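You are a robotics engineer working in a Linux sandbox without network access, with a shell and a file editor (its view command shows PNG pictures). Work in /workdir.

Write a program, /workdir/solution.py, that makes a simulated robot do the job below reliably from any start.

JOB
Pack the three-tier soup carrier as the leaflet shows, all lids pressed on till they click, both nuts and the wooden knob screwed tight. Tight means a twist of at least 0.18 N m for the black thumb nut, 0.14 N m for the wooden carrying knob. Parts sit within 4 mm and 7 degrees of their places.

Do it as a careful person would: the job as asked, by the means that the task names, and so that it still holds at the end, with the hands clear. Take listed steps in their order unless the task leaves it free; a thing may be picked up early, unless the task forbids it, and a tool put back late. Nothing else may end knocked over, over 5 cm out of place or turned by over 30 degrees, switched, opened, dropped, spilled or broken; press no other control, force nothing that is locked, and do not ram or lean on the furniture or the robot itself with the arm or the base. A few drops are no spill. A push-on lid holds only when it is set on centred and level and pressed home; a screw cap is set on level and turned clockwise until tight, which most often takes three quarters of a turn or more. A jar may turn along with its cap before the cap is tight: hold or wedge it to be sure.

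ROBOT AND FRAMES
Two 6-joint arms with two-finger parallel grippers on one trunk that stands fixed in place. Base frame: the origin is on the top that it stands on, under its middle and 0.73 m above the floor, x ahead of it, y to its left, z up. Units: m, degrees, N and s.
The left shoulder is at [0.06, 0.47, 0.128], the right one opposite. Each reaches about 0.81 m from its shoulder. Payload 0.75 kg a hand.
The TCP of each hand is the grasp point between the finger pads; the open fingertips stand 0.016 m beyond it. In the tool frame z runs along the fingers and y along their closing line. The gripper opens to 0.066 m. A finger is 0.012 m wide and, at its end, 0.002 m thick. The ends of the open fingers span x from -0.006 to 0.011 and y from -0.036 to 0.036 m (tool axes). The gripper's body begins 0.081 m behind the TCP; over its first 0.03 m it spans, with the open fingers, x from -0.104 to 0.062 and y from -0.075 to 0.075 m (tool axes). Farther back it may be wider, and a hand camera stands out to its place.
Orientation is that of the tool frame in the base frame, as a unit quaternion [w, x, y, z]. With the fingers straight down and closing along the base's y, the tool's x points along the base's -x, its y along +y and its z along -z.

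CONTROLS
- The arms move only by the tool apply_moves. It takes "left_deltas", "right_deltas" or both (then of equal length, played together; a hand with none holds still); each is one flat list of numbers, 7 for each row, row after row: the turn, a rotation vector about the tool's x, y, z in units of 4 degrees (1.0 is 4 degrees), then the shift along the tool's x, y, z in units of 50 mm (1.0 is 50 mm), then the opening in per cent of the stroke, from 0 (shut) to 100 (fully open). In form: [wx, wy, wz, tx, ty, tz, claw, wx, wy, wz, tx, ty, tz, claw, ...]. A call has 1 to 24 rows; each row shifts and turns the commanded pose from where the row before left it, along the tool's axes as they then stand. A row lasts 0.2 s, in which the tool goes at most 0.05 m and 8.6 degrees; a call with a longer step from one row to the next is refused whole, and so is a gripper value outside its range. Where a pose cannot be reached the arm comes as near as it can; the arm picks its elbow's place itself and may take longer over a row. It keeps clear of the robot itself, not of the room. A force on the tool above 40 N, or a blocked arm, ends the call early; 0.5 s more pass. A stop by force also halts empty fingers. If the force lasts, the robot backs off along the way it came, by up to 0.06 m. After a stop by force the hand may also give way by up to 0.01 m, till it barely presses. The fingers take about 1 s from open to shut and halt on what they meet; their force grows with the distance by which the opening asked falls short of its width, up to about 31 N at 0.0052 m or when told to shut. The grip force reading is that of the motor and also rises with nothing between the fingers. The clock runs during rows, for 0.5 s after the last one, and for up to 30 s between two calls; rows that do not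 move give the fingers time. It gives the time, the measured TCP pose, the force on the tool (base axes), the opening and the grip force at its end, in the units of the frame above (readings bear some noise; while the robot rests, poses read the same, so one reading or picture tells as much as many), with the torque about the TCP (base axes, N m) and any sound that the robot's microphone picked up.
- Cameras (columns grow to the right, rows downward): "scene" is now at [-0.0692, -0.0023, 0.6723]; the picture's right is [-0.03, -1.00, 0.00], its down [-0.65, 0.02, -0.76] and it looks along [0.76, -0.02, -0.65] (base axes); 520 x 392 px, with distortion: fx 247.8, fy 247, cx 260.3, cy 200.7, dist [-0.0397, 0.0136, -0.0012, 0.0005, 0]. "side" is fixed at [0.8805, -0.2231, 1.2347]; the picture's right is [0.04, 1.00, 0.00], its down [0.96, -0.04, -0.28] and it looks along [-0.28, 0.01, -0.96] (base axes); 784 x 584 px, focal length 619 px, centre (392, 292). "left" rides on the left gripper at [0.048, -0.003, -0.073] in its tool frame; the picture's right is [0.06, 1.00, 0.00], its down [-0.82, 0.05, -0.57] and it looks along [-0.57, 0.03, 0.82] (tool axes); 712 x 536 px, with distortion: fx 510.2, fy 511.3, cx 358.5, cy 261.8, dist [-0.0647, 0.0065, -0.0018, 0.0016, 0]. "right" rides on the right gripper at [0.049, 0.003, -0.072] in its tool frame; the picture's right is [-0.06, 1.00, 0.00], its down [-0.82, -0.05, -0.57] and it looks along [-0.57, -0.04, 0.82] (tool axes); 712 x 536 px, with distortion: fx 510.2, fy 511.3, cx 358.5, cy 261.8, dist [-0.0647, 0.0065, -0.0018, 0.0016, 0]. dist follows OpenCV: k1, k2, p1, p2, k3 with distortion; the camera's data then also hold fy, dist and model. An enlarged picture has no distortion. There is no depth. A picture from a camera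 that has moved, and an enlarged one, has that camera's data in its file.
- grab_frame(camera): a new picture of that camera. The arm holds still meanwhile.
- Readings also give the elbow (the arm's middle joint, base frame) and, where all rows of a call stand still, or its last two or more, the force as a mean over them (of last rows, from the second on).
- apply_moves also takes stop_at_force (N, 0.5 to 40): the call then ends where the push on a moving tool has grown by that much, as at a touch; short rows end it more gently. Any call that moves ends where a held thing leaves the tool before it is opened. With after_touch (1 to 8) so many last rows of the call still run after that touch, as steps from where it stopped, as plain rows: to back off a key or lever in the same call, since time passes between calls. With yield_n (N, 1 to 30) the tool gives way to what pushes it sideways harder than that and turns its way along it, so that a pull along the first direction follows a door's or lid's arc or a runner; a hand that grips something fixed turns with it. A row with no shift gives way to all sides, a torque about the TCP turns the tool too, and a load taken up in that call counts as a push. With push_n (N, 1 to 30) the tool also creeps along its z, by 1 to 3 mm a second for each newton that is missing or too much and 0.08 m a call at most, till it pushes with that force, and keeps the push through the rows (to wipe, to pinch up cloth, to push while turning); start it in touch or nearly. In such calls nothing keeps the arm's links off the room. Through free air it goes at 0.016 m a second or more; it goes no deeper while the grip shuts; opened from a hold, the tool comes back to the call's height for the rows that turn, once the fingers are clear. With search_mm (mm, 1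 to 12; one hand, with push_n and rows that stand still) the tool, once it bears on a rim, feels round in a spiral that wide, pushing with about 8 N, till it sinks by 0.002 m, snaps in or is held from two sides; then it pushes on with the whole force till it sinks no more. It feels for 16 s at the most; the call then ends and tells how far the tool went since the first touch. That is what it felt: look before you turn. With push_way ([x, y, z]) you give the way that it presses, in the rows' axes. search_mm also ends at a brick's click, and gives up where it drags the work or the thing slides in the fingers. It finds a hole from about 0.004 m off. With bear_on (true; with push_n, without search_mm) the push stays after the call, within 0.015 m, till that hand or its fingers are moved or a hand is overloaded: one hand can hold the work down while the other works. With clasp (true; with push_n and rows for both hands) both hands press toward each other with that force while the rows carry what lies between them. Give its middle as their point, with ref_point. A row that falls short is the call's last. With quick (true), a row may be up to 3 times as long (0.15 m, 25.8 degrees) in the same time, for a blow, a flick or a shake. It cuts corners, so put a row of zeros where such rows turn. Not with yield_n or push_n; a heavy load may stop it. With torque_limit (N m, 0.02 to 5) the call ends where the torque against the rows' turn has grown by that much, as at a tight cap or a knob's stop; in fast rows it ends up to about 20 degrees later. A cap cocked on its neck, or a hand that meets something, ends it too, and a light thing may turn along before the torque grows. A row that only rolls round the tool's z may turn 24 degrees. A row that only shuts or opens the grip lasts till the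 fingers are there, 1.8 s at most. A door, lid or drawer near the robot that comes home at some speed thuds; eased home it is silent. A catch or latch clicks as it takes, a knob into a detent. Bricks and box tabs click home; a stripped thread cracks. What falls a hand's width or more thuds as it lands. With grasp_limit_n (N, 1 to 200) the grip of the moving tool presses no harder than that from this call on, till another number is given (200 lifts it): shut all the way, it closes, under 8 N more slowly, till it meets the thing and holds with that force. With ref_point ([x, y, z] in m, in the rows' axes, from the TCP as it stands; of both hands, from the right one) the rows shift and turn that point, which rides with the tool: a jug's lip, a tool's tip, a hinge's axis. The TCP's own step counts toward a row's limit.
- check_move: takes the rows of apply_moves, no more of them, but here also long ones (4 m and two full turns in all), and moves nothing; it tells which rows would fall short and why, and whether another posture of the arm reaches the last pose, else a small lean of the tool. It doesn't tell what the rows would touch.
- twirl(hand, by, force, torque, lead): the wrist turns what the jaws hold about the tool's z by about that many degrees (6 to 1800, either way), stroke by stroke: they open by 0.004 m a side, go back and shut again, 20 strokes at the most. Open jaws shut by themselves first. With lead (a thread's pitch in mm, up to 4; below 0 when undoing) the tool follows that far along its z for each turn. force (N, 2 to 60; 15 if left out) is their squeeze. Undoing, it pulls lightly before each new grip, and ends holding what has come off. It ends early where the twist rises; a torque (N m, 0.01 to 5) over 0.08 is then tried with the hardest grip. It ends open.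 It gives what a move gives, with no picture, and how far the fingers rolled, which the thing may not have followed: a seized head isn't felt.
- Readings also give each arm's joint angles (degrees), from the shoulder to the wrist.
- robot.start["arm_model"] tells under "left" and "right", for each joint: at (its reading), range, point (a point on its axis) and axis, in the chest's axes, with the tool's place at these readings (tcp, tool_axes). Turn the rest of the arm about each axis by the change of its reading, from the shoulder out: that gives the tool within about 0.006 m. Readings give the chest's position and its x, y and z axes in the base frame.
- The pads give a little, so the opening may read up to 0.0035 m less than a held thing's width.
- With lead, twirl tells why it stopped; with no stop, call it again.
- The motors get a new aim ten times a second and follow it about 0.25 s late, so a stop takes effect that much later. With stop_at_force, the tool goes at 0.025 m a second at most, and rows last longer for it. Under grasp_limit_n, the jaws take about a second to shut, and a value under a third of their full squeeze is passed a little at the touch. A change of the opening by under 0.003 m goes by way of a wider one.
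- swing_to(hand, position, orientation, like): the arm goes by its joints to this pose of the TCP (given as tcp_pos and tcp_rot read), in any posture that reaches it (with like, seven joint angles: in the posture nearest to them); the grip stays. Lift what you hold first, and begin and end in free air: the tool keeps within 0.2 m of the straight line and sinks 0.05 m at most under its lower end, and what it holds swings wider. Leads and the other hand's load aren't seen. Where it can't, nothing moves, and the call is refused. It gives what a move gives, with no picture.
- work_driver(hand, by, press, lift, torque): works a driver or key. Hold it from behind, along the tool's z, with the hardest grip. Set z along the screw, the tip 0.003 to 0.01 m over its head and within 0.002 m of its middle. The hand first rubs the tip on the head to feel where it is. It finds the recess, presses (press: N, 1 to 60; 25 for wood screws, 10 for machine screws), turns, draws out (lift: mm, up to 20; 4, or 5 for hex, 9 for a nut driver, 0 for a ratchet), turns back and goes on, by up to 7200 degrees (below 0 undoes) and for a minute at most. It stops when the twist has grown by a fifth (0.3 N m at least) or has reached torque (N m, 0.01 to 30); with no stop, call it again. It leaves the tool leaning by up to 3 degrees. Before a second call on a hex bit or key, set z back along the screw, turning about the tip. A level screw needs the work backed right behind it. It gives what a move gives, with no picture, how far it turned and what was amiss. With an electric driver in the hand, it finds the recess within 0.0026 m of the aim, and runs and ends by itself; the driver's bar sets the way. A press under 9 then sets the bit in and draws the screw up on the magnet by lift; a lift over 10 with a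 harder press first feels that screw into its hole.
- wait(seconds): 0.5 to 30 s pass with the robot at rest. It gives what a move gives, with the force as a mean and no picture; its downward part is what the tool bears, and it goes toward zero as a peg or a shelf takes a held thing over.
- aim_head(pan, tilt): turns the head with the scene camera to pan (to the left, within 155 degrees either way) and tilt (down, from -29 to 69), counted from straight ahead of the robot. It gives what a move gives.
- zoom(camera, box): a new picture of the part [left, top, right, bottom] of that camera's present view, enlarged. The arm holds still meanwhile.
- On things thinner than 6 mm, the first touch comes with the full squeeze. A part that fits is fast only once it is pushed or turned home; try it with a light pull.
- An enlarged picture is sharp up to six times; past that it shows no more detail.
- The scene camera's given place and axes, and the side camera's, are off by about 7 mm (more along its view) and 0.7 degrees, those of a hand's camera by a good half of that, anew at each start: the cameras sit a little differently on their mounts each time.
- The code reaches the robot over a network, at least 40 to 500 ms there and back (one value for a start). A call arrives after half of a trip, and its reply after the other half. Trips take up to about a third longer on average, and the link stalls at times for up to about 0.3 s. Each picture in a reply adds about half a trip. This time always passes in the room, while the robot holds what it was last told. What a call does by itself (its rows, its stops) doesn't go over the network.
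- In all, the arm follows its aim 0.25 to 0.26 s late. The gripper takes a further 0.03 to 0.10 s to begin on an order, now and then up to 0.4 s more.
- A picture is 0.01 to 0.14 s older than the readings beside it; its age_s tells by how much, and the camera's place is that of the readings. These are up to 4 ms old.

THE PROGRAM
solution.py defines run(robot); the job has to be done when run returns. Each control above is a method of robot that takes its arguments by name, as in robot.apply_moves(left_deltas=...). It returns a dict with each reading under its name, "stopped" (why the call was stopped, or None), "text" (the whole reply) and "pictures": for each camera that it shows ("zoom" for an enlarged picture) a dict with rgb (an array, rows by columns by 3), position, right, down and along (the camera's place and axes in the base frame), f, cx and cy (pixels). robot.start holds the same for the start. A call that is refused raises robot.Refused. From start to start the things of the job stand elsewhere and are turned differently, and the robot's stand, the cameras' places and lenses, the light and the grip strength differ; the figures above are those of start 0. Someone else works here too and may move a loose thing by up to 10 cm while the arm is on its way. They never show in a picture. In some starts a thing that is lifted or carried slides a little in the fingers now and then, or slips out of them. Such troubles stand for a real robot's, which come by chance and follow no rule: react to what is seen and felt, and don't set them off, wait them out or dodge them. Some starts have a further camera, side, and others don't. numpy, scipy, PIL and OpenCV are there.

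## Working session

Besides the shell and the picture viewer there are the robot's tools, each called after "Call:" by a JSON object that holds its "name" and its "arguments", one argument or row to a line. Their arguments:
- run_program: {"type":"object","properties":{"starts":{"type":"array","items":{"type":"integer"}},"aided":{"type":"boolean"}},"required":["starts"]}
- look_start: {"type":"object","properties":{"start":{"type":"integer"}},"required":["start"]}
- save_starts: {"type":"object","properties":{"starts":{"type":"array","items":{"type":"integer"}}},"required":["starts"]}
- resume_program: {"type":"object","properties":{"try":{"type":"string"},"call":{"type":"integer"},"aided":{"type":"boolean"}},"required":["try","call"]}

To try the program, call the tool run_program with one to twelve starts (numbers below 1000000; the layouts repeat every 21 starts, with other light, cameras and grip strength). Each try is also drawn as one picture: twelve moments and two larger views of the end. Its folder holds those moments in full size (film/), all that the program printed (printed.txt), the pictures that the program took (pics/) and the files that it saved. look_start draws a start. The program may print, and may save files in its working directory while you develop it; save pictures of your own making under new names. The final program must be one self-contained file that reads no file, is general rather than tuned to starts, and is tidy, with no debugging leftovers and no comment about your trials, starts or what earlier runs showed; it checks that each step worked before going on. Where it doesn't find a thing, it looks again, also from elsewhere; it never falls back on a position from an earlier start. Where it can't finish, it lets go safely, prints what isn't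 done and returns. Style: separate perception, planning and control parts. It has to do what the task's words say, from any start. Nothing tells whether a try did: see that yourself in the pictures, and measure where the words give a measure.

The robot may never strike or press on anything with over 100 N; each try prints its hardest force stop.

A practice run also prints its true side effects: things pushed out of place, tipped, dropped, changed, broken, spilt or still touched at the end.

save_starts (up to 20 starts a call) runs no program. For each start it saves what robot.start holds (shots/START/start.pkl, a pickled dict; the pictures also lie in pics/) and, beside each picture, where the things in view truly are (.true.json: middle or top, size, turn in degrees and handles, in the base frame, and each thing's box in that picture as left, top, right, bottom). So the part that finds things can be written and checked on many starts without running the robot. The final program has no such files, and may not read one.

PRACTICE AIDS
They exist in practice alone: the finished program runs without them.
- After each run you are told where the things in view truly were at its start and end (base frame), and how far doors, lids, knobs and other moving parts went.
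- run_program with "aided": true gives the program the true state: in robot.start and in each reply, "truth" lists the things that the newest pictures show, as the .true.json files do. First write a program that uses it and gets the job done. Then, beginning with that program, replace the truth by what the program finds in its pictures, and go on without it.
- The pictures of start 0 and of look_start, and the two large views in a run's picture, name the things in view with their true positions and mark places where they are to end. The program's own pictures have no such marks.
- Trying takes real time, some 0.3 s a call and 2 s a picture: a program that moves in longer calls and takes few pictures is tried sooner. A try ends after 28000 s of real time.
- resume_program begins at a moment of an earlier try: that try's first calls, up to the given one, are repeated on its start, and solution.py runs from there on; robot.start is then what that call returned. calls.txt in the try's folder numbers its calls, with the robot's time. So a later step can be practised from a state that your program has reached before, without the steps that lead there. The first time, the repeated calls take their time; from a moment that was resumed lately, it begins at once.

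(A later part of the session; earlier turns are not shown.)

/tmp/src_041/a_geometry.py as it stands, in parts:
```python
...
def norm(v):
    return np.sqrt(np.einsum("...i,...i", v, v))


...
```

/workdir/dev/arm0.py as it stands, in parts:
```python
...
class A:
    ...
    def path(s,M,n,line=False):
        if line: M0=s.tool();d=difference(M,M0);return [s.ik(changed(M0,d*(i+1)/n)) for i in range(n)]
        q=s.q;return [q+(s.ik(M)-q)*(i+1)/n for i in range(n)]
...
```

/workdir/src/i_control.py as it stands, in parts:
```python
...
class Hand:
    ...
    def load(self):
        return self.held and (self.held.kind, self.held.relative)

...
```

Call:
{"name": "run_program", "arguments": {
  "starts": [139,140,141,142,143,144,145,146,147,148,149,150]
}}

```text
start 139: the program ran to its end; ended at 2506 s after 1340 calls; force stops 0; side effects: none; picture: runs/042_start139/film.png
truly, at the start (base frame, m): carrier frame middle [0.411, -0.037, 0.093], turned -92.0 degrees; blue tin middle [0.36, -0.485, 0.034], turned -35.0 degrees; green tin middle [0.598, -0.481, 0.034], turned 170.0 degrees; red soup tin middle [0.327, 0.349, 0.034], turned -149.0 degrees; mini roll middle [0.273, -0.326, 0.015], turned 100.0 degrees; mini roll middle [0.382, -0.287, 0.024], turned -28.0 degrees; mini roll middle [0.597, -0.214, 0.024], turned 132.0 degrees; mini roll middle [0.498, -0.224, 0.024], turned 131.0 degrees; chutney pot middle [0.633, -0.07, 0.015], turned -80.0 degrees; oil phial middle [0.532, 0.196, 0.028], turned 19.0 degrees; chutney pot middle [0.625, -0.138, 0.015], turned -169.0 degrees; oil phial middle [0.246, 0.198, 0.019], turned 153.0 degrees; carrier yoke middle [0.466, 0.103, 0.026], turned 9.0 degrees; carrier spoon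 middle [0.492, 0.18, 0.083], turned 90.0 degrees; chutney lid middle [0.65, -0.363, 0.016], turned 0.0 degrees; chutney lid middle [0.557, -0.02, 0.008], turned 88.0 degrees
truly, at the end (base frame, m): carrier frame middle [0.394, -0.102, 0.093], turned -62.0 degrees; blue tin middle [0.394, -0.102, 0.033], turned 117.0 degrees; green tin middle [0.394, -0.102, 0.079], turned -63.0 degrees; red soup tin middle [0.394, -0.102, 0.125], turned -63.0 degrees; mini roll middle [0.361, -0.093, 0.027], turned 96.0 degrees; mini roll middle [0.404, -0.07, 0.027], turned -164.0 degrees; mini roll middle [0.427, -0.113, 0.027], turned 84.0 degrees; mini roll middle [0.383, -0.135, 0.027], turned -97.0 degrees; chutney pot middle [0.405, -0.128, 0.072], turned -138.0 degrees; oil phial middle [0.43, -0.085, 0.077], turned 15.0 degrees; chutney pot middle [0.381, -0.078, 0.072], turned -96.0 degrees; oil phial middle [0.359, -0.12, 0.077], turned -14.0 degrees; carrier yoke middle [0.395, -0.102, 0.179], turned -62.0 degrees; carrier spoon middle [0.325, -0.138, 0.082], turned 118.0 degrees; chutney lid middle [0.381, -0.078, 0.083], turned 101.0 degrees; chutney lid middle [0.405, -0.128, 0.083], turned -6.0 degrees
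308 s: blue tin in place
370 s: roll in place
440 s: roll in place
525 s: roll in place
585 s: roll in place
663 s: green tin in place
716 s: pot in place
777 s: stopped in row 7 (right hand): the held thing left the tool; the commanded pose is now the measured one
847 s: pot in place
918 s: pot lid fastened
1030 s: pot lid fastened
1151 s: phial in place
1267 s: phial in place
1372 s: red tin in place
1457 s: steel lid fastened
1564 s: yoke in place
1873 s: nut fastened
2156 s: nut fastened
2242 s: spoon in place
2500 s: knob fastened
The carrier is packed: the lids have clicked, and the nuts and the knob are tight.

start 140: the program ran to its end; ended at 2426 s after 1381 calls; force stops 0; side effects: none; picture: runs/042_start140/film.png
truly, at the start (base frame, m): carrier frame middle [0.46, 0.05, 0.093], turned 90.0 degrees; blue tin middle [0.395, -0.31, 0.034], turned 90.0 degrees; green tin middle [0.615, -0.296, 0.034], turned 90.0 degrees; red soup tin middle [0.448, 0.473, 0.034], turned -87.0 degrees; mini roll middle [0.191, -0.207, 0.015], turned 72.0 degrees; mini roll middle [0.435, -0.146, 0.024], turned -167.0 degrees; mini roll middle [0.329, -0.003, 0.015], turned 48.0 degrees; mini roll middle [0.282, -0.254, 0.015], turned -55.0 degrees; chutney pot middle [0.512, -0.088, 0.024], turned -43.0 degrees; oil phial middle [0.318, 0.33, 0.028], turned 158.0 degrees; chutney pot middle [0.624, -0.041, 0.015], turned 26.0 degrees; oil phial middle [0.613, 0.118, 0.019], turned 157.0 degrees; carrier yoke middle [0.415, 0.205, 0.026], turned -180.0 degrees; carrier spoon middle [0.491, 0.28, 0.083], turned 90.0 degrees; chutney lid middle [0.526, -0.157, 0.017], turned -1.0 degrees; chutney lid middle [0.609, 0.047, 0.008], turned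 132.0 degrees
truly, at the end (base frame, m): carrier frame middle [0.368, 0.082, 0.093], turned 59.0 degrees; blue tin middle [0.368, 0.082, 0.033], turned -121.0 degrees; green tin middle [0.368, 0.082, 0.079], turned -121.0 degrees; red soup tin middle [0.368, 0.083, 0.125], turned 60.0 degrees; mini roll middle [0.36, 0.116, 0.027], turned 112.0 degrees; mini roll middle [0.401, 0.089, 0.027], turned 167.0 degrees; mini roll middle [0.335, 0.074, 0.027], turned 152.0 degrees; chutney pot middle [0.354, 0.059, 0.072], turned -16.0 degrees; oil phial middle [0.402, 0.062, 0.077], turned -113.0 degrees; chutney pot middle [0.382, 0.106, 0.072], turned 39.0 degrees; oil phial middle [0.335, 0.101, 0.077], turned 125.0 degrees; carrier yoke middle [0.367, 0.083, 0.179], turned -121.0 degrees; carrier spoon middle [0.429, 0.045, 0.082], turned 59.0 degrees; chutney lid middle [0.354, 0.059, 0.082], turned 42.0 degrees; chutney lid middle [0.382, 0.106, 0.082], turned 10.0 degrees; soup tin lid middle [0.368, 0.082, 0.157], turned -57.0 degrees
345 s: blue tin in place
449 s: roll in place
564 s: roll in place
624 s: roll in place
767 s: roll in place
810 s: the right hand is held up
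906 s: green tin in place
1001 s: pot in place
1090 s: pot in place
1198 s: pot lid fastened
1320 s: pot lid fastened
1371 s: phial in place
1453 s: phial in place
1546 s: red tin in place
1598 s: steel lid fastened
1649 s: yoke in place
1865 s: nut fastened
2126 s: nut fastened
2193 s: spoon in place
2420 s: knob fastened
The carrier is packed: the lids have clicked, and the nuts and the knob are tight.

start 141: the program ran to its end; ended at 2050 s after 1372 calls; force stops 0; side effects: none; picture: runs/042_start141/film.png
truly, at the start (base frame, m): carrier frame middle [0.468, -0.04, 0.093], turned 92.0 degrees; blue tin middle [0.326, -0.414, 0.034], turned -137.0 degrees; green tin middle [0.554, -0.429, 0.034], turned 9.0 degrees; red soup tin middle [0.325, 0.289, 0.034], turned -82.0 degrees; mini roll middle [0.345, -0.257, 0.024], turned -108.0 degrees; mini roll middle [0.333, -0.123, 0.015], turned -116.0 degrees; mini roll middle [0.332, -0.024, 0.015], turned 157.0 degrees; mini roll middle [0.646, -0.001, 0.015], turned -178.0 degrees; chutney pot middle [0.462, -0.272, 0.024], turned 10.0 degrees; oil phial middle [0.392, 0.435, 0.019], turned -117.0 degrees; chutney pot middle [0.612, -0.073, 0.015], turned 6.0 degrees; oil phial middle [0.513, 0.228, 0.028], turned 49.0 degrees; carrier yoke middle [0.415, 0.105, 0.026], turned -180.0 degrees; carrier spoon middle [0.491, 0.18, 0.083], turned 90.0 degrees; chutney lid middle [0.638, -0.238, 0.017], turned -100.0 degrees; chutney lid middle [0.458, -0.199, 0.017], turned 11.0 degrees
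truly, at the end (base frame, m): carrier frame middle [0.379, -0.084, 0.093], turned 147.0 degrees; blue tin middle [0.378, -0.086, 0.033], turned 147.0 degrees; green tin middle [0.377, -0.086, 0.079], turned -33.0 degrees; red soup tin middle [0.379, -0.086, 0.125], turned -33.0 degrees; mini roll middle [0.345, -0.093, 0.027], turned -139.0 degrees; mini roll middle [0.384, -0.118, 0.027], turned 163.0 degrees; mini roll middle [0.371, -0.052, 0.027], turned -14.0 degrees; mini roll middle [0.411, -0.077, 0.027], turned 87.0 degrees; chutney pot middle [0.355, -0.071, 0.072], turned 142.0 degrees; oil phial middle [0.358, -0.118, 0.077], turned -74.0 degrees; chutney pot middle [0.401, -0.102, 0.072], turned -12.0 degrees; oil phial middle [0.398, -0.054, 0.077], turned -1.0 degrees; carrier yoke middle [0.378, -0.085, 0.179], turned 147.0 degrees; carrier spoon middle [0.417, -0.025, 0.082], turned 147.0 degrees; chutney lid middle [0.401, -0.102, 0.083], turned -164.0 degrees; chutney lid middle [0.355, -0.071, 0.083], turned 7.0 degrees
340 s: blue tin in place
386 s: roll in place
442 s: roll in place
491 s: roll in place
593 s: roll in place
652 s: green tin in place
694 s: pot in place
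770 s: pot in place
832 s: pot lid fastened
891 s: pot lid fastened
948 s: phial in place
993 s: phial in place
1072 s: the left hand is held up
1180 s: red tin in place
1252 s: steel lid fastened
1294 s: yoke in place
1511 s: nut fastened
1767 s: nut fastened
1816 s: spoon in place
2045 s: knob fastened
The carrier is packed: the lids have clicked, and the nuts and the knob are tight.

start 142: the program ran to its end; ended at 2004 s after 1210 calls; force stops 0; side effects: none; picture: runs/042_start142/film.png
truly, at the start (base frame, m): carrier frame middle [0.413, -0.012, 0.093], turned 92.0 degrees; blue tin middle [0.381, -0.438, 0.034], turned 106.0 degrees; green tin middle [0.589, -0.391, 0.034], turned 168.0 degrees; red soup tin middle [0.409, 0.387, 0.034], turned 102.0 degrees; mini roll middle [0.428, -0.299, 0.024], turned 168.0 degrees; mini roll middle [0.417, -0.218, 0.024], turned 128.0 degrees; mini roll middle [0.273, -0.272, 0.015], turned 1.0 degrees; mini roll middle [0.517, -0.261, 0.024], turned 98.0 degrees; chutney pot middle [0.618, 0.054, 0.015], turned 151.0 degrees; oil phial middle [0.294, 0.326, 0.019], turned 35.0 degrees; chutney pot middle [0.347, -0.152, 0.024], turned -122.0 degrees; oil phial middle [0.321, 0.222, 0.028], turned -3.0 degrees; carrier yoke middle [0.391, 0.153, 0.025], turned -22.0 degrees; carrier spoon middle [0.496, 0.233, 0.083], turned 90.0 degrees; chutney lid middle [0.59, -0.223, 0.017], turned 90.0 degrees; chutney lid middle [0.588, -0.033, 0.008], turned 94.0 degrees
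truly, at the end (base frame, m): carrier frame middle [0.356, -0.035, 0.093], turned 146.0 degrees; blue tin middle [0.356, -0.035, 0.033], turned -35.0 degrees; green tin middle [0.357, -0.035, 0.079], turned 145.0 degrees; red soup tin middle [0.357, -0.035, 0.125], turned 145.0 degrees; mini roll middle [0.35, -0.003, 0.027], turned 71.0 degrees; mini roll middle [0.363, -0.068, 0.027], turned -159.0 degrees; mini roll middle [0.323, -0.042, 0.027], turned -20.0 degrees; mini roll middle [0.39, -0.028, 0.027], turned -12.0 degrees; chutney pot middle [0.379, -0.052, 0.072], turned 147.0 degrees; oil phial middle [0.334, -0.067, 0.077], turned 0.0 degrees; chutney pot middle [0.334, -0.02, 0.072], turned -50.0 degrees; oil phial middle [0.379, -0.003, 0.077], turned 6.0 degrees; carrier yoke middle [0.356, -0.035, 0.179], turned -35.0 degrees; carrier spoon middle [0.395, 0.023, 0.082], turned 146.0 degrees; chutney lid middle [0.334, -0.02, 0.083], turned -139.0 degrees; chutney lid middle [0.379, -0.052, 0.083], turned 29.0 degrees
302 s: blue tin in place
355 s: roll in place
406 s: roll in place
417 s: the roll is not where it was
480 s: roll in place
552 s: roll in place
616 s: green tin in place
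661 s: pot in place
716 s: pot in place
793 s: pot lid fastened
864 s: pot lid fastened
918 s: phial in place
958 s: phial in place
1043 s: red tin in place
1122 s: steel lid fastened
1170 s: yoke in place
1428 s: nut fastened
1675 s: nut fastened
1743 s: spoon in place
1998 s: knob fastened
The carrier is packed: the lids have clicked, and the nuts and the knob are tight.

start 143: the program ran to its end; ended at 2746 s after 1485 calls; force stops 0; side effects: none; picture: runs/042_start143/film.png
truly, at the start (base frame, m): carrier frame middle [0.46, 0.05, 0.093], turned 90.0 degrees; blue tin middle [0.359, -0.303, 0.034], turned 80.0 degrees; green tin middle [0.589, -0.329, 0.034], turned 8.0 degrees; red soup tin middle [0.29, 0.411, 0.032], turned 15.0 degrees; mini roll middle [0.43, -0.104, 0.024], turned 70.0 degrees; mini roll middle [0.331, 0.056, 0.015], turned -34.0 degrees; mini roll middle [0.667, -0.11, 0.015], turned -58.0 degrees; mini roll middle [0.516, -0.081, 0.024], turned -159.0 degrees; chutney pot middle [0.359, -0.165, 0.024], turned -15.0 degrees; oil phial middle [0.519, 0.327, 0.028], turned 127.0 degrees; chutney pot middle [0.609, 0.087, 0.015], turned -106.0 degrees; oil phial middle [0.673, 0.32, 0.019], turned -90.0 degrees; carrier yoke middle [0.411, 0.219, 0.026], turned -178.0 degrees; carrier spoon middle [0.485, 0.296, 0.083], turned 92.0 degrees; chutney lid middle [0.634, -0.015, 0.008], turned -59.0 degrees; chutney lid middle [0.607, -0.188, 0.017], turned 62.0 degrees
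truly, at the end (base frame, m): carrier frame middle [0.36, 0.093, 0.093], turned 88.0 degrees; blue tin middle [0.361, 0.093, 0.033], turned -92.0 degrees; green tin middle [0.361, 0.093, 0.079], turned 87.0 degrees; red soup tin middle [0.361, 0.094, 0.125], turned 87.0 degrees; mini roll middle [0.386, 0.115, 0.027], turned 144.0 degrees; mini roll middle [0.338, 0.119, 0.027], turned -8.0 degrees; mini roll middle [0.383, 0.067, 0.027], turned 41.0 degrees; mini roll middle [0.336, 0.069, 0.027], turned 118.0 degrees; chutney pot middle [0.363, 0.121, 0.072], turned -62.0 degrees; oil phial middle [0.322, 0.095, 0.077], turned 95.0 degrees; chutney pot middle [0.361, 0.066, 0.072], turned 177.0 degrees; oil phial middle [0.401, 0.09, 0.077], turned -108.0 degrees; carrier yoke middle [0.359, 0.092, 0.179], turned -93.0 degrees; carrier spoon middle [0.431, 0.09, 0.082], turned 86.0 degrees; chutney lid middle [0.361, 0.066, 0.082], turned -90.0 degrees; chutney lid middle [0.363, 0.121, 0.082], turned 105.0 degrees
363 s: blue tin in place
441 s: roll in place
606 s: roll in place
718 s: roll in place
915 s: roll in place
1018 s: green tin in place
1077 s: pot in place
1135 s: pot in place
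1225 s: pot lid fastened
1350 s: pot lid fastened
1404 s: phial in place
1461 s: phial in place
1555 s: red tin in place
1612 s: steel lid fastened
1676 s: yoke in place
1689 s: the spoon is not where it was
1951 s: nut fastened
2413 s: nut fastened
2499 s: spoon in place
2740 s: knob fastened
The carrier is packed: the lids have clicked, and the nuts and the knob are tight.

start 144: the program ran to its end; ended at 2427 s after 1249 calls; force stops 0; side effects: none; picture: runs/042_start144/film.png
truly, at the start (base frame, m): carrier frame middle [0.46, 0.0, 0.093], turned 90.0 degrees; blue tin middle [0.401, -0.363, 0.034], turned 91.0 degrees; green tin middle [0.58, -0.462, 0.033], turned 126.0 degrees; red soup tin middle [0.354, 0.403, 0.034], turned -70.0 degrees; mini roll middle [0.24, -0.29, 0.015], turned 23.0 degrees; mini roll middle [0.627, -0.132, 0.024], turned -93.0 degrees; mini roll middle [0.332, 0.004, 0.015], turned -17.0 degrees; mini roll middle [0.406, -0.165, 0.024], turned 33.0 degrees; chutney pot middle [0.335, -0.16, 0.024], turned 89.0 degrees; oil phial middle [0.678, 0.203, 0.019], turned -11.0 degrees; chutney pot middle [0.527, -0.237, 0.024], turned -5.0 degrees; oil phial middle [0.424, 0.25, 0.028], turned -63.0 degrees; carrier yoke middle [0.415, 0.155, 0.026], turned 180.0 degrees; carrier spoon middle [0.492, 0.23, 0.083], turned 90.0 degrees; chutney lid middle [0.524, -0.141, 0.017], turned 56.0 degrees; chutney lid middle [0.598, -0.01, 0.008], turned -165.0 degrees
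truly, at the end (base frame, m): carrier frame middle [0.377, -0.04, 0.093], turned 146.0 degrees; blue tin middle [0.377, -0.039, 0.033], turned -34.0 degrees; green tin middle [0.377, -0.04, 0.079], turned 145.0 degrees; red soup tin middle [0.377, -0.04, 0.125], turned -35.0 degrees; mini roll middle [0.344, -0.045, 0.027], turned 62.0 degrees; mini roll middle [0.407, -0.033, 0.027], turned -117.0 degrees; mini roll middle [0.371, -0.006, 0.027], turned -174.0 degrees; mini roll middle [0.383, -0.072, 0.027], turned -76.0 degrees; chutney pot middle [0.355, -0.025, 0.072], turned -170.0 degrees; oil phial middle [0.399, -0.008, 0.077], turned -108.0 degrees; chutney pot middle [0.4, -0.056, 0.072], turned -70.0 degrees; oil phial middle [0.356, -0.072, 0.077], turned -84.0 degrees; carrier yoke middle [0.377, -0.04, 0.179], turned 145.0 degrees; carrier spoon middle [0.417, 0.018, 0.082], turned 146.0 degrees; chutney lid middle [0.355, -0.025, 0.083], turned -173.0 degrees; chutney lid middle [0.4, -0.056, 0.083], turned 129.0 degrees
368 s: blue tin in place
436 s: roll in place
509 s: roll in place
574 s: roll in place
642 s: roll in place
726 s: green tin in place
782 s: pot in place
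839 s: pot in place
930 s: pot lid fastened
1057 s: pot lid fastened
1126 s: phial in place
1182 s: phial in place
1282 s: red tin in place
1376 s: steel lid fastened
1432 s: yoke in place
1724 s: nut fastened
2026 s: nut fastened
2106 s: spoon in place
2419 s: knob fastened
The carrier is packed: the lids have clicked, and the nuts and the knob are tight.

start 145: the program ran to its end; ended at 2002 s after 1353 calls; force stops 0; side effects: none; picture: runs/042_start145/film.png
truly, at the start (base frame, m): carrier frame middle [0.46, 0.0, 0.093], turned 90.0 degrees; blue tin middle [0.36, -0.44, 0.034], turned -60.0 degrees; green tin middle [0.626, -0.416, 0.034], turned 47.0 degrees; red soup tin middle [0.338, 0.388, 0.034], turned 137.0 degrees; mini roll middle [0.218, -0.256, 0.015], turned -109.0 degrees; mini roll middle [0.394, -0.292, 0.024], turned -26.0 degrees; mini roll middle [0.476, -0.129, 0.024], turned 145.0 degrees; mini roll middle [0.589, -0.098, 0.015], turned 104.0 degrees; chutney pot middle [0.661, -0.071, 0.015], turned 42.0 degrees; oil phial middle [0.326, -0.085, 0.019], turned -30.0 degrees; chutney pot middle [0.568, -0.165, 0.024], turned -30.0 degrees; oil phial middle [0.641, 0.214, 0.028], turned -58.0 degrees; carrier yoke middle [0.415, 0.155, 0.026], turned -180.0 degrees; carrier spoon middle [0.491, 0.23, 0.083], turned 90.0 degrees; chutney lid middle [0.648, -0.207, 0.016], turned -152.0 degrees; chutney lid middle [0.627, 0.074, 0.008], turned -103.0 degrees
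truly, at the end (base frame, m): carrier frame middle [0.373, -0.034, 0.093], turned 148.0 degrees; blue tin middle [0.374, -0.034, 0.033], turned 148.0 degrees; green tin middle [0.374, -0.035, 0.079], turned 148.0 degrees; red soup tin middle [0.374, -0.035, 0.125], turned 148.0 degrees; mini roll middle [0.344, -0.042, 0.027], turned -66.0 degrees; mini roll middle [0.367, -0.001, 0.027], turned -131.0 degrees; mini roll middle [0.382, -0.067, 0.027], turned -34.0 degrees; mini roll middle [0.409, -0.026, 0.027], turned 70.0 degrees; chutney pot middle [0.397, -0.049, 0.072], turned -79.0 degrees; oil phial middle [0.354, -0.067, 0.077], turned -5.0 degrees; chutney pot middle [0.35, -0.02, 0.072], turned 85.0 degrees; oil phial middle [0.394, -0.002, 0.077], turned -152.0 degrees; carrier yoke middle [0.373, -0.034, 0.179], turned 148.0 degrees; carrier spoon middle [0.411, 0.027, 0.082], turned 145.0 degrees; chutney lid middle [0.35, -0.02, 0.083], turned -66.0 degrees; chutney lid middle [0.397, -0.049, 0.083], turned -121.0 degrees
350 s: blue tin in place
449 s: roll in place
501 s: roll in place
574 s: roll in place
621 s: roll in place
681 s: green tin in place
725 s: pot in place
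802 s: pot in place
896 s: pot lid fastened
974 s: pot lid fastened
1010 s: phial in place
1052 s: phial in place
1126 s: red tin in place
1193 s: steel lid fastened
1234 s: yoke in place
1432 s: nut fastened
1668 s: nut fastened
1724 s: spoon in place
1997 s: knob fastened
The carrier is packed: the lids have clicked, and the nuts and the knob are tight.

start 146: the program ran to its end; ended at 2789 s after 1718 calls; force stops 0; side effects: none; picture: runs/042_start146/film.png
truly, at the start (base frame, m): carrier frame middle [0.542, 0.004, 0.093], turned -77.0 degrees; blue tin middle [0.419, -0.438, 0.034], turned -5.0 degrees; green tin middle [0.606, -0.385, 0.034], turned 87.0 degrees; red soup tin middle [0.367, 0.404, 0.034], turned -68.0 degrees; mini roll middle [0.429, -0.324, 0.024], turned -177.0 degrees; mini roll middle [0.472, -0.162, 0.024], turned 180.0 degrees; mini roll middle [0.381, 0.0, 0.015], turned 22.0 degrees; mini roll middle [0.355, -0.295, 0.02], turned 137.0 degrees; chutney pot middle [0.462, -0.261, 0.024], turned 58.0 degrees; oil phial middle [0.676, 0.203, 0.028], turned -94.0 degrees; chutney pot middle [0.707, -0.399, 0.019], turned 99.0 degrees; oil phial middle [0.49, 0.285, 0.028], turned -20.0 degrees; carrier yoke middle [0.465, 0.155, 0.026], turned 180.0 degrees; carrier spoon middle [0.542, 0.23, 0.083], turned 90.0 degrees; chutney lid middle [0.628, -0.193, 0.017], turned 129.0 degrees; chutney lid middle [0.552, -0.222, 0.017], turned 83.0 degrees
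truly, at the end (base frame, m): carrier frame middle [0.412, -0.048, 0.093], turned -78.0 degrees; blue tin middle [0.412, -0.049, 0.033], turned 102.0 degrees; green tin middle [0.412, -0.048, 0.079], turned 101.0 degrees; red soup tin middle [0.412, -0.049, 0.125], turned 102.0 degrees; mini roll middle [0.431, -0.019, 0.027], turned -169.0 degrees; mini roll middle [0.44, -0.067, 0.027], turned 24.0 degrees; mini roll middle [0.393, -0.077, 0.027], turned -130.0 degrees; mini roll middle [0.385, -0.03, 0.027], turned 108.0 degrees; chutney pot middle [0.406, -0.022, 0.072], turned 130.0 degrees; oil phial middle [0.451, -0.041, 0.077], turned 174.0 degrees; chutney pot middle [0.417, -0.076, 0.072], turned 70.0 degrees; oil phial middle [0.373, -0.057, 0.077], turned 156.0 degrees; carrier yoke middle [0.412, -0.049, 0.179], turned 102.0 degrees; carrier spoon middle [0.336, -0.063, 0.082], turned 102.0 degrees; chutney lid middle [0.417, -0.076, 0.083], turned 52.0 degrees; chutney lid middle [0.406, -0.022, 0.083], turned 170.0 degrees
320 s: blue tin in place
390 s: roll in place
444 s: roll in place
508 s: roll in place
583 s: roll in place
660 s: green tin in place
706 s: pot in place
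807 s: pot in place
870 s: pot lid fastened
971 s: pot lid fastened
1134 s: phial in place
1233 s: phial in place
1329 s: red tin in place
1408 s: steel lid fastened
1457 s: yoke in place
1603 s: the nut does not go in
1879 s: nut fastened
2256 s: nut fastened
2350 s: spoon in place
2783 s: knob fastened
The carrier is packed: the lids have clicked, and the nuts and the knob are tight.

start 147: the program ran to its end; ended at 2033 s after 1340 calls; force stops 0; side effects: none; picture: runs/042_start147/film.png
truly, at the start (base frame, m): carrier frame middle [0.51, -0.05, 0.093], turned 90.0 degrees; blue tin middle [0.445, -0.41, 0.034], turned 90.0 degrees; green tin middle [0.63, -0.45, 0.034], turned -112.0 degrees; red soup tin middle [0.372, 0.348, 0.034], turned -65.0 degrees; mini roll middle [0.371, -0.109, 0.015], turned -133.0 degrees; mini roll middle [0.441, -0.202, 0.024], turned 17.0 degrees; mini roll middle [0.715, -0.258, 0.015], turned 21.0 degrees; mini roll middle [0.326, -0.276, 0.015], turned 127.0 degrees; chutney pot middle [0.582, -0.276, 0.024], turned -179.0 degrees; oil phial middle [0.667, 0.199, 0.028], turned 148.0 degrees; chutney pot middle [0.555, -0.204, 0.024], turned 90.0 degrees; oil phial middle [0.505, 0.239, 0.028], turned 171.0 degrees; carrier yoke middle [0.467, 0.143, 0.026], turned 180.0 degrees; carrier spoon middle [0.544, 0.217, 0.083], turned 90.0 degrees; chutney lid middle [0.664, -0.118, 0.008], turned 25.0 degrees; chutney lid middle [0.64, -0.203, 0.017], turned 90.0 degrees
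truly, at the end (base frame, m): carrier frame middle [0.386, -0.081, 0.093], turned 122.0 degrees; blue tin middle [0.386, -0.08, 0.033], turned -59.0 degrees; green tin middle [0.386, -0.08, 0.079], turned -59.0 degrees; red soup tin middle [0.386, -0.08, 0.125], turned -59.0 degrees; mini roll middle [0.379, -0.113, 0.027], turned -59.0 degrees; mini roll middle [0.395, -0.048, 0.027], turned 45.0 degrees; mini roll middle [0.419, -0.089, 0.027], turned 146.0 degrees; mini roll middle [0.352, -0.074, 0.027], turned 84.0 degrees; chutney pot middle [0.371, -0.057, 0.072], turned -73.0 degrees; oil phial middle [0.42, -0.06, 0.077], turned 89.0 degrees; chutney pot middle [0.401, -0.104, 0.072], turned 0.0 degrees; oil phial middle [0.353, -0.1, 0.077], turned -144.0 degrees; carrier yoke middle [0.387, -0.081, 0.179], turned 122.0 degrees; carrier spoon middle [0.445, -0.044, 0.082], turned 122.0 degrees; chutney lid middle [0.401, -0.104, 0.083], turned -94.0 degrees; chutney lid middle [0.371, -0.057, 0.083], turned -179.0 degrees
298 s: blue tin in place
347 s: roll in place
388 s: roll in place
450 s: roll in place
543 s: roll in place
562 s: the fingers missed the green tin
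630 s: green tin in place
676 s: pot in place
725 s: pot in place
783 s: pot lid fastened
876 s: pot lid fastened
1008 s: phial in place
1100 s: phial in place
1170 s: red tin in place
1238 s: steel lid fastened
1283 s: yoke in place
1525 s: nut fastened
1748 s: nut fastened
1824 s: spoon in place
2028 s: knob fastened
The carrier is packed: the lids have clicked, and the nuts and the knob are tight.

start 148: the program ran to its end; ended at 2257 s after 1245 calls; force stops 0; side effects: none; picture: runs/042_start148/film.png
truly, at the start (base frame, m): carrier frame middle [0.457, -0.067, 0.093], turned 88.0 degrees; blue tin middle [0.358, -0.437, 0.034], turned 163.0 degrees; green tin middle [0.561, -0.42, 0.034], turned 90.0 degrees; red soup tin middle [0.316, 0.367, 0.034], turned -119.0 degrees; mini roll middle [0.233, -0.304, 0.015], turned 171.0 degrees; mini roll middle [0.433, -0.231, 0.024], turned 28.0 degrees; mini roll middle [0.456, -0.316, 0.024], turned 93.0 degrees; mini roll middle [0.584, -0.097, 0.015], turned 2.0 degrees; chutney pot middle [0.661, -0.388, 0.02], turned -6.0 degrees; oil phial middle [0.589, 0.028, 0.019], turned -104.0 degrees; chutney pot middle [0.653, -0.072, 0.015], turned 102.0 degrees; oil phial middle [0.44, 0.32, 0.028], turned 115.0 degrees; carrier yoke middle [0.415, 0.105, 0.026], turned 180.0 degrees; carrier spoon middle [0.492, 0.18, 0.083], turned 90.0 degrees; chutney lid middle [0.568, -0.29, 0.017], turned 95.0 degrees; chutney lid middle [0.659, -0.147, 0.008], turned 1.0 degrees
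truly, at the end (base frame, m): carrier frame middle [0.39, -0.094, 0.093], turned 119.0 degrees; blue tin middle [0.388, -0.094, 0.033], turned -61.0 degrees; green tin middle [0.389, -0.094, 0.079], turned 118.0 degrees; red soup tin middle [0.39, -0.094, 0.125], turned -62.0 degrees; mini roll middle [0.355, -0.085, 0.027], turned 171.0 degrees; mini roll middle [0.377, -0.127, 0.027], turned 128.0 degrees; mini roll middle [0.397, -0.061, 0.027], turned -60.0 degrees; mini roll middle [0.422, -0.103, 0.027], turned 83.0 degrees; chutney pot middle [0.375, -0.07, 0.072], turned 96.0 degrees; oil phial middle [0.424, -0.075, 0.077], turned -105.0 degrees; chutney pot middle [0.401, -0.119, 0.072], turned 85.0 degrees; oil phial middle [0.355, -0.112, 0.077], turned 130.0 degrees; carrier yoke middle [0.39, -0.093, 0.179], turned 119.0 degrees; carrier spoon middle [0.451, -0.061, 0.082], turned 119.0 degrees; chutney lid middle [0.375, -0.07, 0.083], turned -162.0 degrees; chutney lid middle [0.401, -0.119, 0.083], turned -75.0 degrees
298 s: blue tin in place
356 s: roll in place
422 s: roll in place
484 s: roll in place
493 s: the roll is not where it was
625 s: roll in place
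694 s: green tin in place
741 s: pot in place
829 s: pot in place
901 s: pot lid fastened
967 s: pot lid fastened
1077 s: phial in place
1133 s: phial in place
1224 s: red tin in place
1310 s: steel lid fastened
1367 s: yoke in place
1634 s: nut fastened
1899 s: nut fastened
2007 s: spoon in place
2251 s: knob fastened
The carrier is packed: the lids have clicked, and the nuts and the knob are tight.

start 149: the program ran to its end; ended at 2258 s after 1401 calls; force stops 0; side effects: none; picture: runs/042_start149/film.png
truly, at the start (base frame, m): carrier frame middle [0.42, -0.007, 0.093], turned -165.0 degrees; blue tin middle [0.37, -0.437, 0.034], turned -88.0 degrees; green tin middle [0.604, -0.408, 0.034], turned -60.0 degrees; red soup tin middle [0.321, 0.367, 0.034], turned 57.0 degrees; mini roll middle [0.237, -0.258, 0.015], turned 40.0 degrees; mini roll middle [0.389, -0.315, 0.024], turned -89.0 degrees; mini roll middle [0.529, -0.247, 0.024], turned 54.0 degrees; mini roll middle [0.459, -0.251, 0.024], turned 125.0 degrees; chutney pot middle [0.613, -0.229, 0.024], turned -132.0 degrees; oil phial middle [0.619, 0.19, 0.028], turned -131.0 degrees; chutney pot middle [0.441, -0.158, 0.024], turned -178.0 degrees; oil phial middle [0.509, 0.393, 0.028], turned 168.0 degrees; carrier yoke middle [0.415, 0.155, 0.026], turned 180.0 degrees; carrier spoon middle [0.492, 0.23, 0.083], turned 90.0 degrees; chutney lid middle [0.583, 0.058, 0.008], turned -91.0 degrees; chutney lid middle [0.63, -0.07, 0.008], turned -169.0 degrees
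truly, at the end (base frame, m): carrier frame middle [0.386, -0.043, 0.093], turned 143.0 degrees; blue tin middle [0.386, -0.043, 0.033], turned 143.0 degrees; green tin middle [0.386, -0.044, 0.079], turned -37.0 degrees; red soup tin middle [0.386, -0.044, 0.125], turned 143.0 degrees; mini roll middle [0.351, -0.05, 0.027], turned 61.0 degrees; mini roll middle [0.381, -0.012, 0.027], turned 176.0 degrees; mini roll middle [0.418, -0.038, 0.027], turned -40.0 degrees; mini roll middle [0.391, -0.077, 0.027], turned -109.0 degrees; chutney pot middle [0.408, -0.061, 0.072], turned 160.0 degrees; oil phial middle [0.409, -0.014, 0.077], turned 147.0 degrees; chutney pot middle [0.363, -0.028, 0.072], turned -169.0 degrees; oil phial middle [0.362, -0.075, 0.077], turned -23.0 degrees; carrier yoke middle [0.387, -0.044, 0.179], turned 143.0 degrees; carrier spoon middle [0.432, 0.017, 0.082], turned 143.0 degrees; chutney lid middle [0.363, -0.028, 0.083], turned -86.0 degrees; chutney lid middle [0.408, -0.061, 0.083], turned 166.0 degrees
290 s: blue tin in place
355 s: roll in place
412 s: roll in place
471 s: roll in place
544 s: roll in place
614 s: green tin in place
658 s: pot in place
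717 s: pot in place
834 s: pot lid fastened
946 s: pot lid fastened
1011 s: phial in place
1054 s: phial in place
1135 s: red tin in place
1206 s: steel lid fastened
1300 s: yoke in place
1544 s: nut fastened
1796 s: nut fastened
1874 s: spoon in place
2252 s: knob fastened
The carrier is packed: the lids have clicked, and the nuts and the knob are tight.

start 150: the program ran to its end; ended at 2408 s after 1329 calls; force stops 0; side effects: none; picture: runs/042_start150/film.png
truly, at the start (base frame, m): carrier frame middle [0.51, -0.05, 0.093], turned 90.0 degrees; blue tin middle [0.385, -0.475, 0.034], turned 102.0 degrees; green tin middle [0.634, -0.449, 0.034], turned -107.0 degrees; red soup tin middle [0.347, 0.279, 0.032], turned 175.0 degrees; mini roll middle [0.34, -0.316, 0.015], turned 170.0 degrees; mini roll middle [0.381, -0.181, 0.024], turned 131.0 degrees; mini roll middle [0.431, -0.33, 0.024], turned -81.0 degrees; mini roll middle [0.474, -0.205, 0.024], turned 90.0 degrees; chutney pot middle [0.54, -0.18, 0.024], turned 34.0 degrees; oil phial middle [0.387, -0.118, 0.019], turned -29.0 degrees; chutney pot middle [0.674, -0.018, 0.015], turned -67.0 degrees; oil phial middle [0.509, 0.281, 0.028], turned 9.0 degrees; carrier yoke middle [0.466, 0.113, 0.026], turned -179.0 degrees; carrier spoon middle [0.541, 0.19, 0.083], turned 91.0 degrees; chutney lid middle [0.64, -0.273, 0.017], turned 90.0 degrees; chutney lid middle [0.633, -0.192, 0.017], turned 78.0 degrees
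truly, at the end (base frame, m): carrier frame middle [0.403, -0.087, 0.093], turned 119.0 degrees; blue tin middle [0.403, -0.087, 0.033], turned -61.0 degrees; green tin middle [0.402, -0.087, 0.079], turned -61.0 degrees; red soup tin middle [0.403, -0.088, 0.125], turned -61.0 degrees; mini roll middle [0.37, -0.078, 0.027], turned 117.0 degrees; mini roll middle [0.392, -0.12, 0.027], turned -157.0 degrees; mini roll middle [0.411, -0.054, 0.027], turned 144.0 degrees; mini roll middle [0.435, -0.096, 0.027], turned -94.0 degrees; chutney pot middle [0.388, -0.062, 0.072], turned 138.0 degrees; oil phial middle [0.437, -0.067, 0.077], turned -45.0 degrees; chutney pot middle [0.416, -0.112, 0.072], turned -83.0 degrees; oil phial middle [0.369, -0.105, 0.077], turned -34.0 degrees; carrier yoke middle [0.403, -0.088, 0.179], turned 120.0 degrees; carrier spoon middle [0.466, -0.051, 0.082], turned 119.0 degrees; chutney lid middle [0.388, -0.062, 0.083], turned -165.0 degrees; chutney lid middle [0.416, -0.112, 0.083], turned 3.0 degrees
388 s: blue tin in place
444 s: roll in place
511 s: roll in place
582 s: roll in place
658 s: roll in place
727 s: green tin in place
780 s: pot in place
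879 s: pot in place
950 s: pot lid fastened
1021 s: pot lid fastened
1177 s: phial in place
1228 s: phial in place
1316 s: red tin in place
1396 s: steel lid fastened
1449 s: yoke in place
1768 s: nut fastened
2038 s: nut fastened
2133 s: spoon in place
2401 s: knob fastened
The carrier is packed: the lids have clicked, and the nuts and the knob are tight.
```

```bash
cd /workdir; cmp solution.py /tmp/solution_042.py && echo same; ls runs/042_start140 runs/042_start140/film; python -c "
from PIL import Image;print(Image.open('runs/042_start140/film.png').size)"
```

```text
same
runs/042_start140:
calls.txt
film
film.png
pics
printed.txt
solution.py

runs/042_start140/film:
00_0s.png
01_74s.png
02_125s.png
03_240s.png
04_382s.png
05_601s.png
06_831s.png
07_1144s.png
08_1420s.png
09_1752s.png
10_2044s.png
11_2426s.png
(1280, 1000)
```

View /workdir/runs/042_start140/film.png

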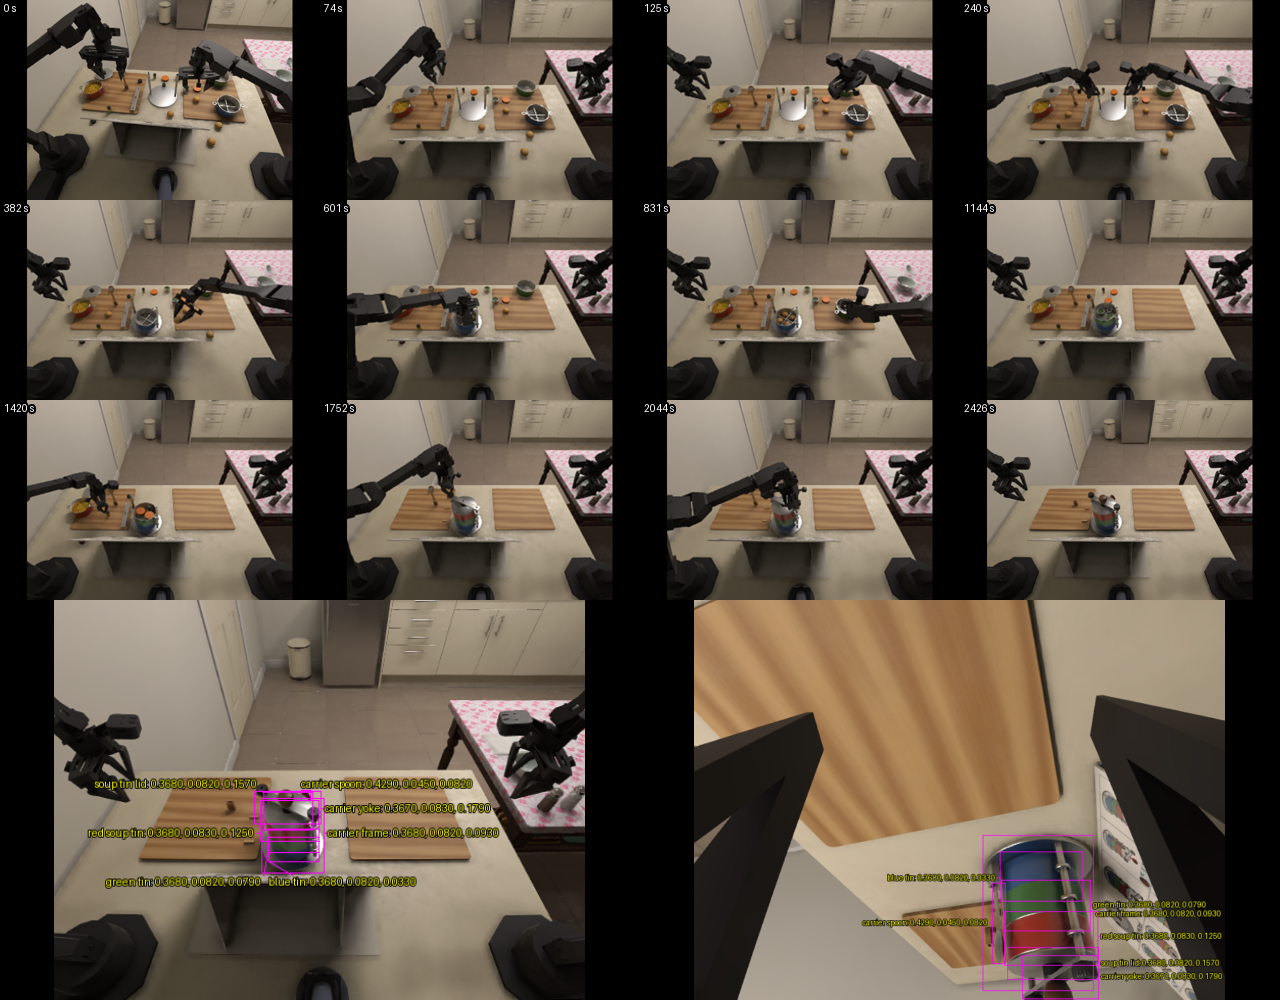

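```bash
cd /workdir && cat > /tmp/v.py <<'E'
import glob,json,os,cv2,numpy as np
def files(s): return sorted(glob.glob(f'runs/042_start{s}/pics/*.png'),key=lambda f:int(os.path.basename(f).split('_')[0]))
def head(f): return json.load(open(f[:-3]+'json'))['position'][2]>.6
T=[];H=[]
for s in range(139,151):
    fs=files(s)[-5:]
    f=[f for f in fs if head(f)][-1];im=cv2.imread(f);h,w=im.shape[:2];im=cv2.resize(im[:,w//2-int(h*.45):w//2+int(h*.45)],(380,420));cv2.putText(im,str(s),(5,22),0,.8,(0,255,255),2);T.append(im)
    f=[f for f in fs if not head(f)][-1];im=cv2.resize(cv2.imread(f),(400,300))[::-1,::-1].copy();cv2.putText(im,str(s),(5,22),0,.8,(0,255,255),2);H.append(im)
cv2.imwrite('/tmp/ends.png',np.vstack([np.hstack(T[i:i+4]) for i in (0,4,8)]))
cv2.imwrite('/tmp/ends2.png',np.vstack([np.hstack(H[i:i+4]) for i in (0,4,8)]))
D={139:((394,-102,117),[(361,-93),(404,-70),(427,-113),(383,-135)],(394,-102,-63),[(405,-128),(381,-78)],[(430,-85),(359,-120)],(394,-102,-62),(325,-138)),
140:((368,82,-121),[(360,116),(401,89),(335,74)],(368,82,-121),[(354,59),(382,106)],[(402,62),(335,101)],(368,82,59),(429,45)),
141:((378,-86,147),[(345,-93),(384,-118),(371,-52),(411,-77)],(377,-86,-33),[(355,-71),(401,-102)],[(358,-118),(398,-54)],(379,-84,147),(417,-25)),
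142:((356,-35,-35),[(350,-3),(363,-68),(323,-42),(390,-28)],(357,-35,145),[(379,-52),(334,-20)],[(334,-67),(379,-3)],(356,-35,146),(395,23)),
143:((361,93,-92),[(386,115),(338,119),(383,67),(336,69)],(361,93,87),[(363,121),(361,66)],[(322,95),(401,90)],(360,93,88),(431,90)),
144:((377,-39,-34),[(344,-45),(407,-33),(371,-6),(383,-72)],(377,-40,145),[(355,-25),(400,-56)],[(399,-8),(356,-72)],(377,-40,146),(417,18)),
145:((374,-34,148),[(344,-42),(367,-1),(382,-67),(409,-26)],(374,-35,148),[(397,-49),(350,-20)],[(354,-67),(394,-2)],(373,-34,148),(411,27)),
146:((412,-49,102),[(431,-19),(440,-67),(393,-77),(385,-30)],(412,-48,101),[(406,-22),(417,-76)],[(451,-41),(373,-57)],(412,-48,-78),(336,-63)),
147:((386,-80,-59),[(379,-113),(395,-48),(419,-89),(352,-74)],(386,-80,-59),[(371,-57),(401,-104)],[(420,-60),(353,-100)],(386,-81,122),(445,-44)),
148:((388,-94,-61),[(355,-85),(377,-127),(397,-61),(422,-103)],(389,-94,118),[(375,-70),(401,-119)],[(424,-75),(355,-112)],(390,-94,119),(451,-61)),
149:((386,-43,143),[(351,-50),(381,-12),(418,-38),(391,-77)],(386,-44,-37),[(408,-61),(363,-28)],[(409,-14),(362,-75)],(386,-43,143),(432,17)),
150:((403,-87,-61),[(370,-78),(392,-120),(411,-54),(435,-96)],(402,-87,-61),[(388,-62),(416,-112)],[(437,-67),(369,-105)],(403,-87,119),(466,-51))}
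def err(b,ps,pl):
    a=np.radians(b[2]);R=np.array([[np.cos(a),-np.sin(a)],[np.sin(a),np.cos(a)]])
    return [round(float(np.linalg.norm((np.array(p)-b[:2])@R-np.array(pl),axis=1).min()),1) for p in ps]
for s,(b,r,g,p,ph,f,sp) in D.items():
    print(s,'rolls',err(b,r,[(x,y) for x in(24,-24) for y in(24,-24)]),'pots',err(g,p,[(28,0),(-28,0)]),'phials',err(g,ph,[(0,39),(0,-39)]),'spoon',err(f,[sp],[(0,-73.9)]))
E
python /tmp/v.py; grep -n "PHIAL, green" src/h_grips.py
```

```text
139 rolls [1.7, 0.6, 0.9, 0.9] pots [2.0, 1.0] phials [1.4, 0.4] spoon [4.0]
140 rolls [1.1, 1.2, 0.2] pots [1.1, 0.4] phials [0.6, 1.2] spoon [2.6]
141 rolls [0.2, 1.6, 0.8, 2.0] pots [1.5, 0.9] phials [2.4, 0.7] spoon [3.7]
142 rolls [1.4, 1.2, 1.2, 1.2] pots [1.3, 1.1] phials [0.6, 0.4] spoon [4.0]
143 rolls [1.2, 1.2, 1.6, 0.9] pots [0.5, 1.8] phials [0.1, 1.4] spoon [2.9]
144 rolls [0.6, 3.4, 0.6, 0.6] pots [1.4, 0.1] phials [0.4, 1.4] spoon [3.5]
145 rolls [3.1, 0.6, 0.4, 2.0] pots [1.1, 0.3] phials [1.3, 0.7] spoon [2.0]
146 rolls [1.6, 0.7, 0.7, 1.6] pots [1.6, 0.6] phials [0.8, 1.7] spoon [3.7]
147 rolls [1.2, 1.2, 0.8, 2.5] pots [1.2, 0.6] phials [0.6, 0.4] spoon [4.3]
148 rolls [0.5, 1.7, 0.5, 1.4] pots [1.1, 1.2] phials [0.9, 0.5] spoon [4.6]
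149 rolls [2.7, 2.6, 1.6, 0.5] pots [0.4, 1.1] phials [1.2, 0.5] spoon [1.8]
150 rolls [0.5, 1.7, 1.4, 0.7] pots [0.7, 0.7] phials [1.4, 1.4] spoon [1.6]
461:        yield Seat(PHIAL, green.part, (0, y, 4), 12, 1.8, drops=(0, 4, 8))
```

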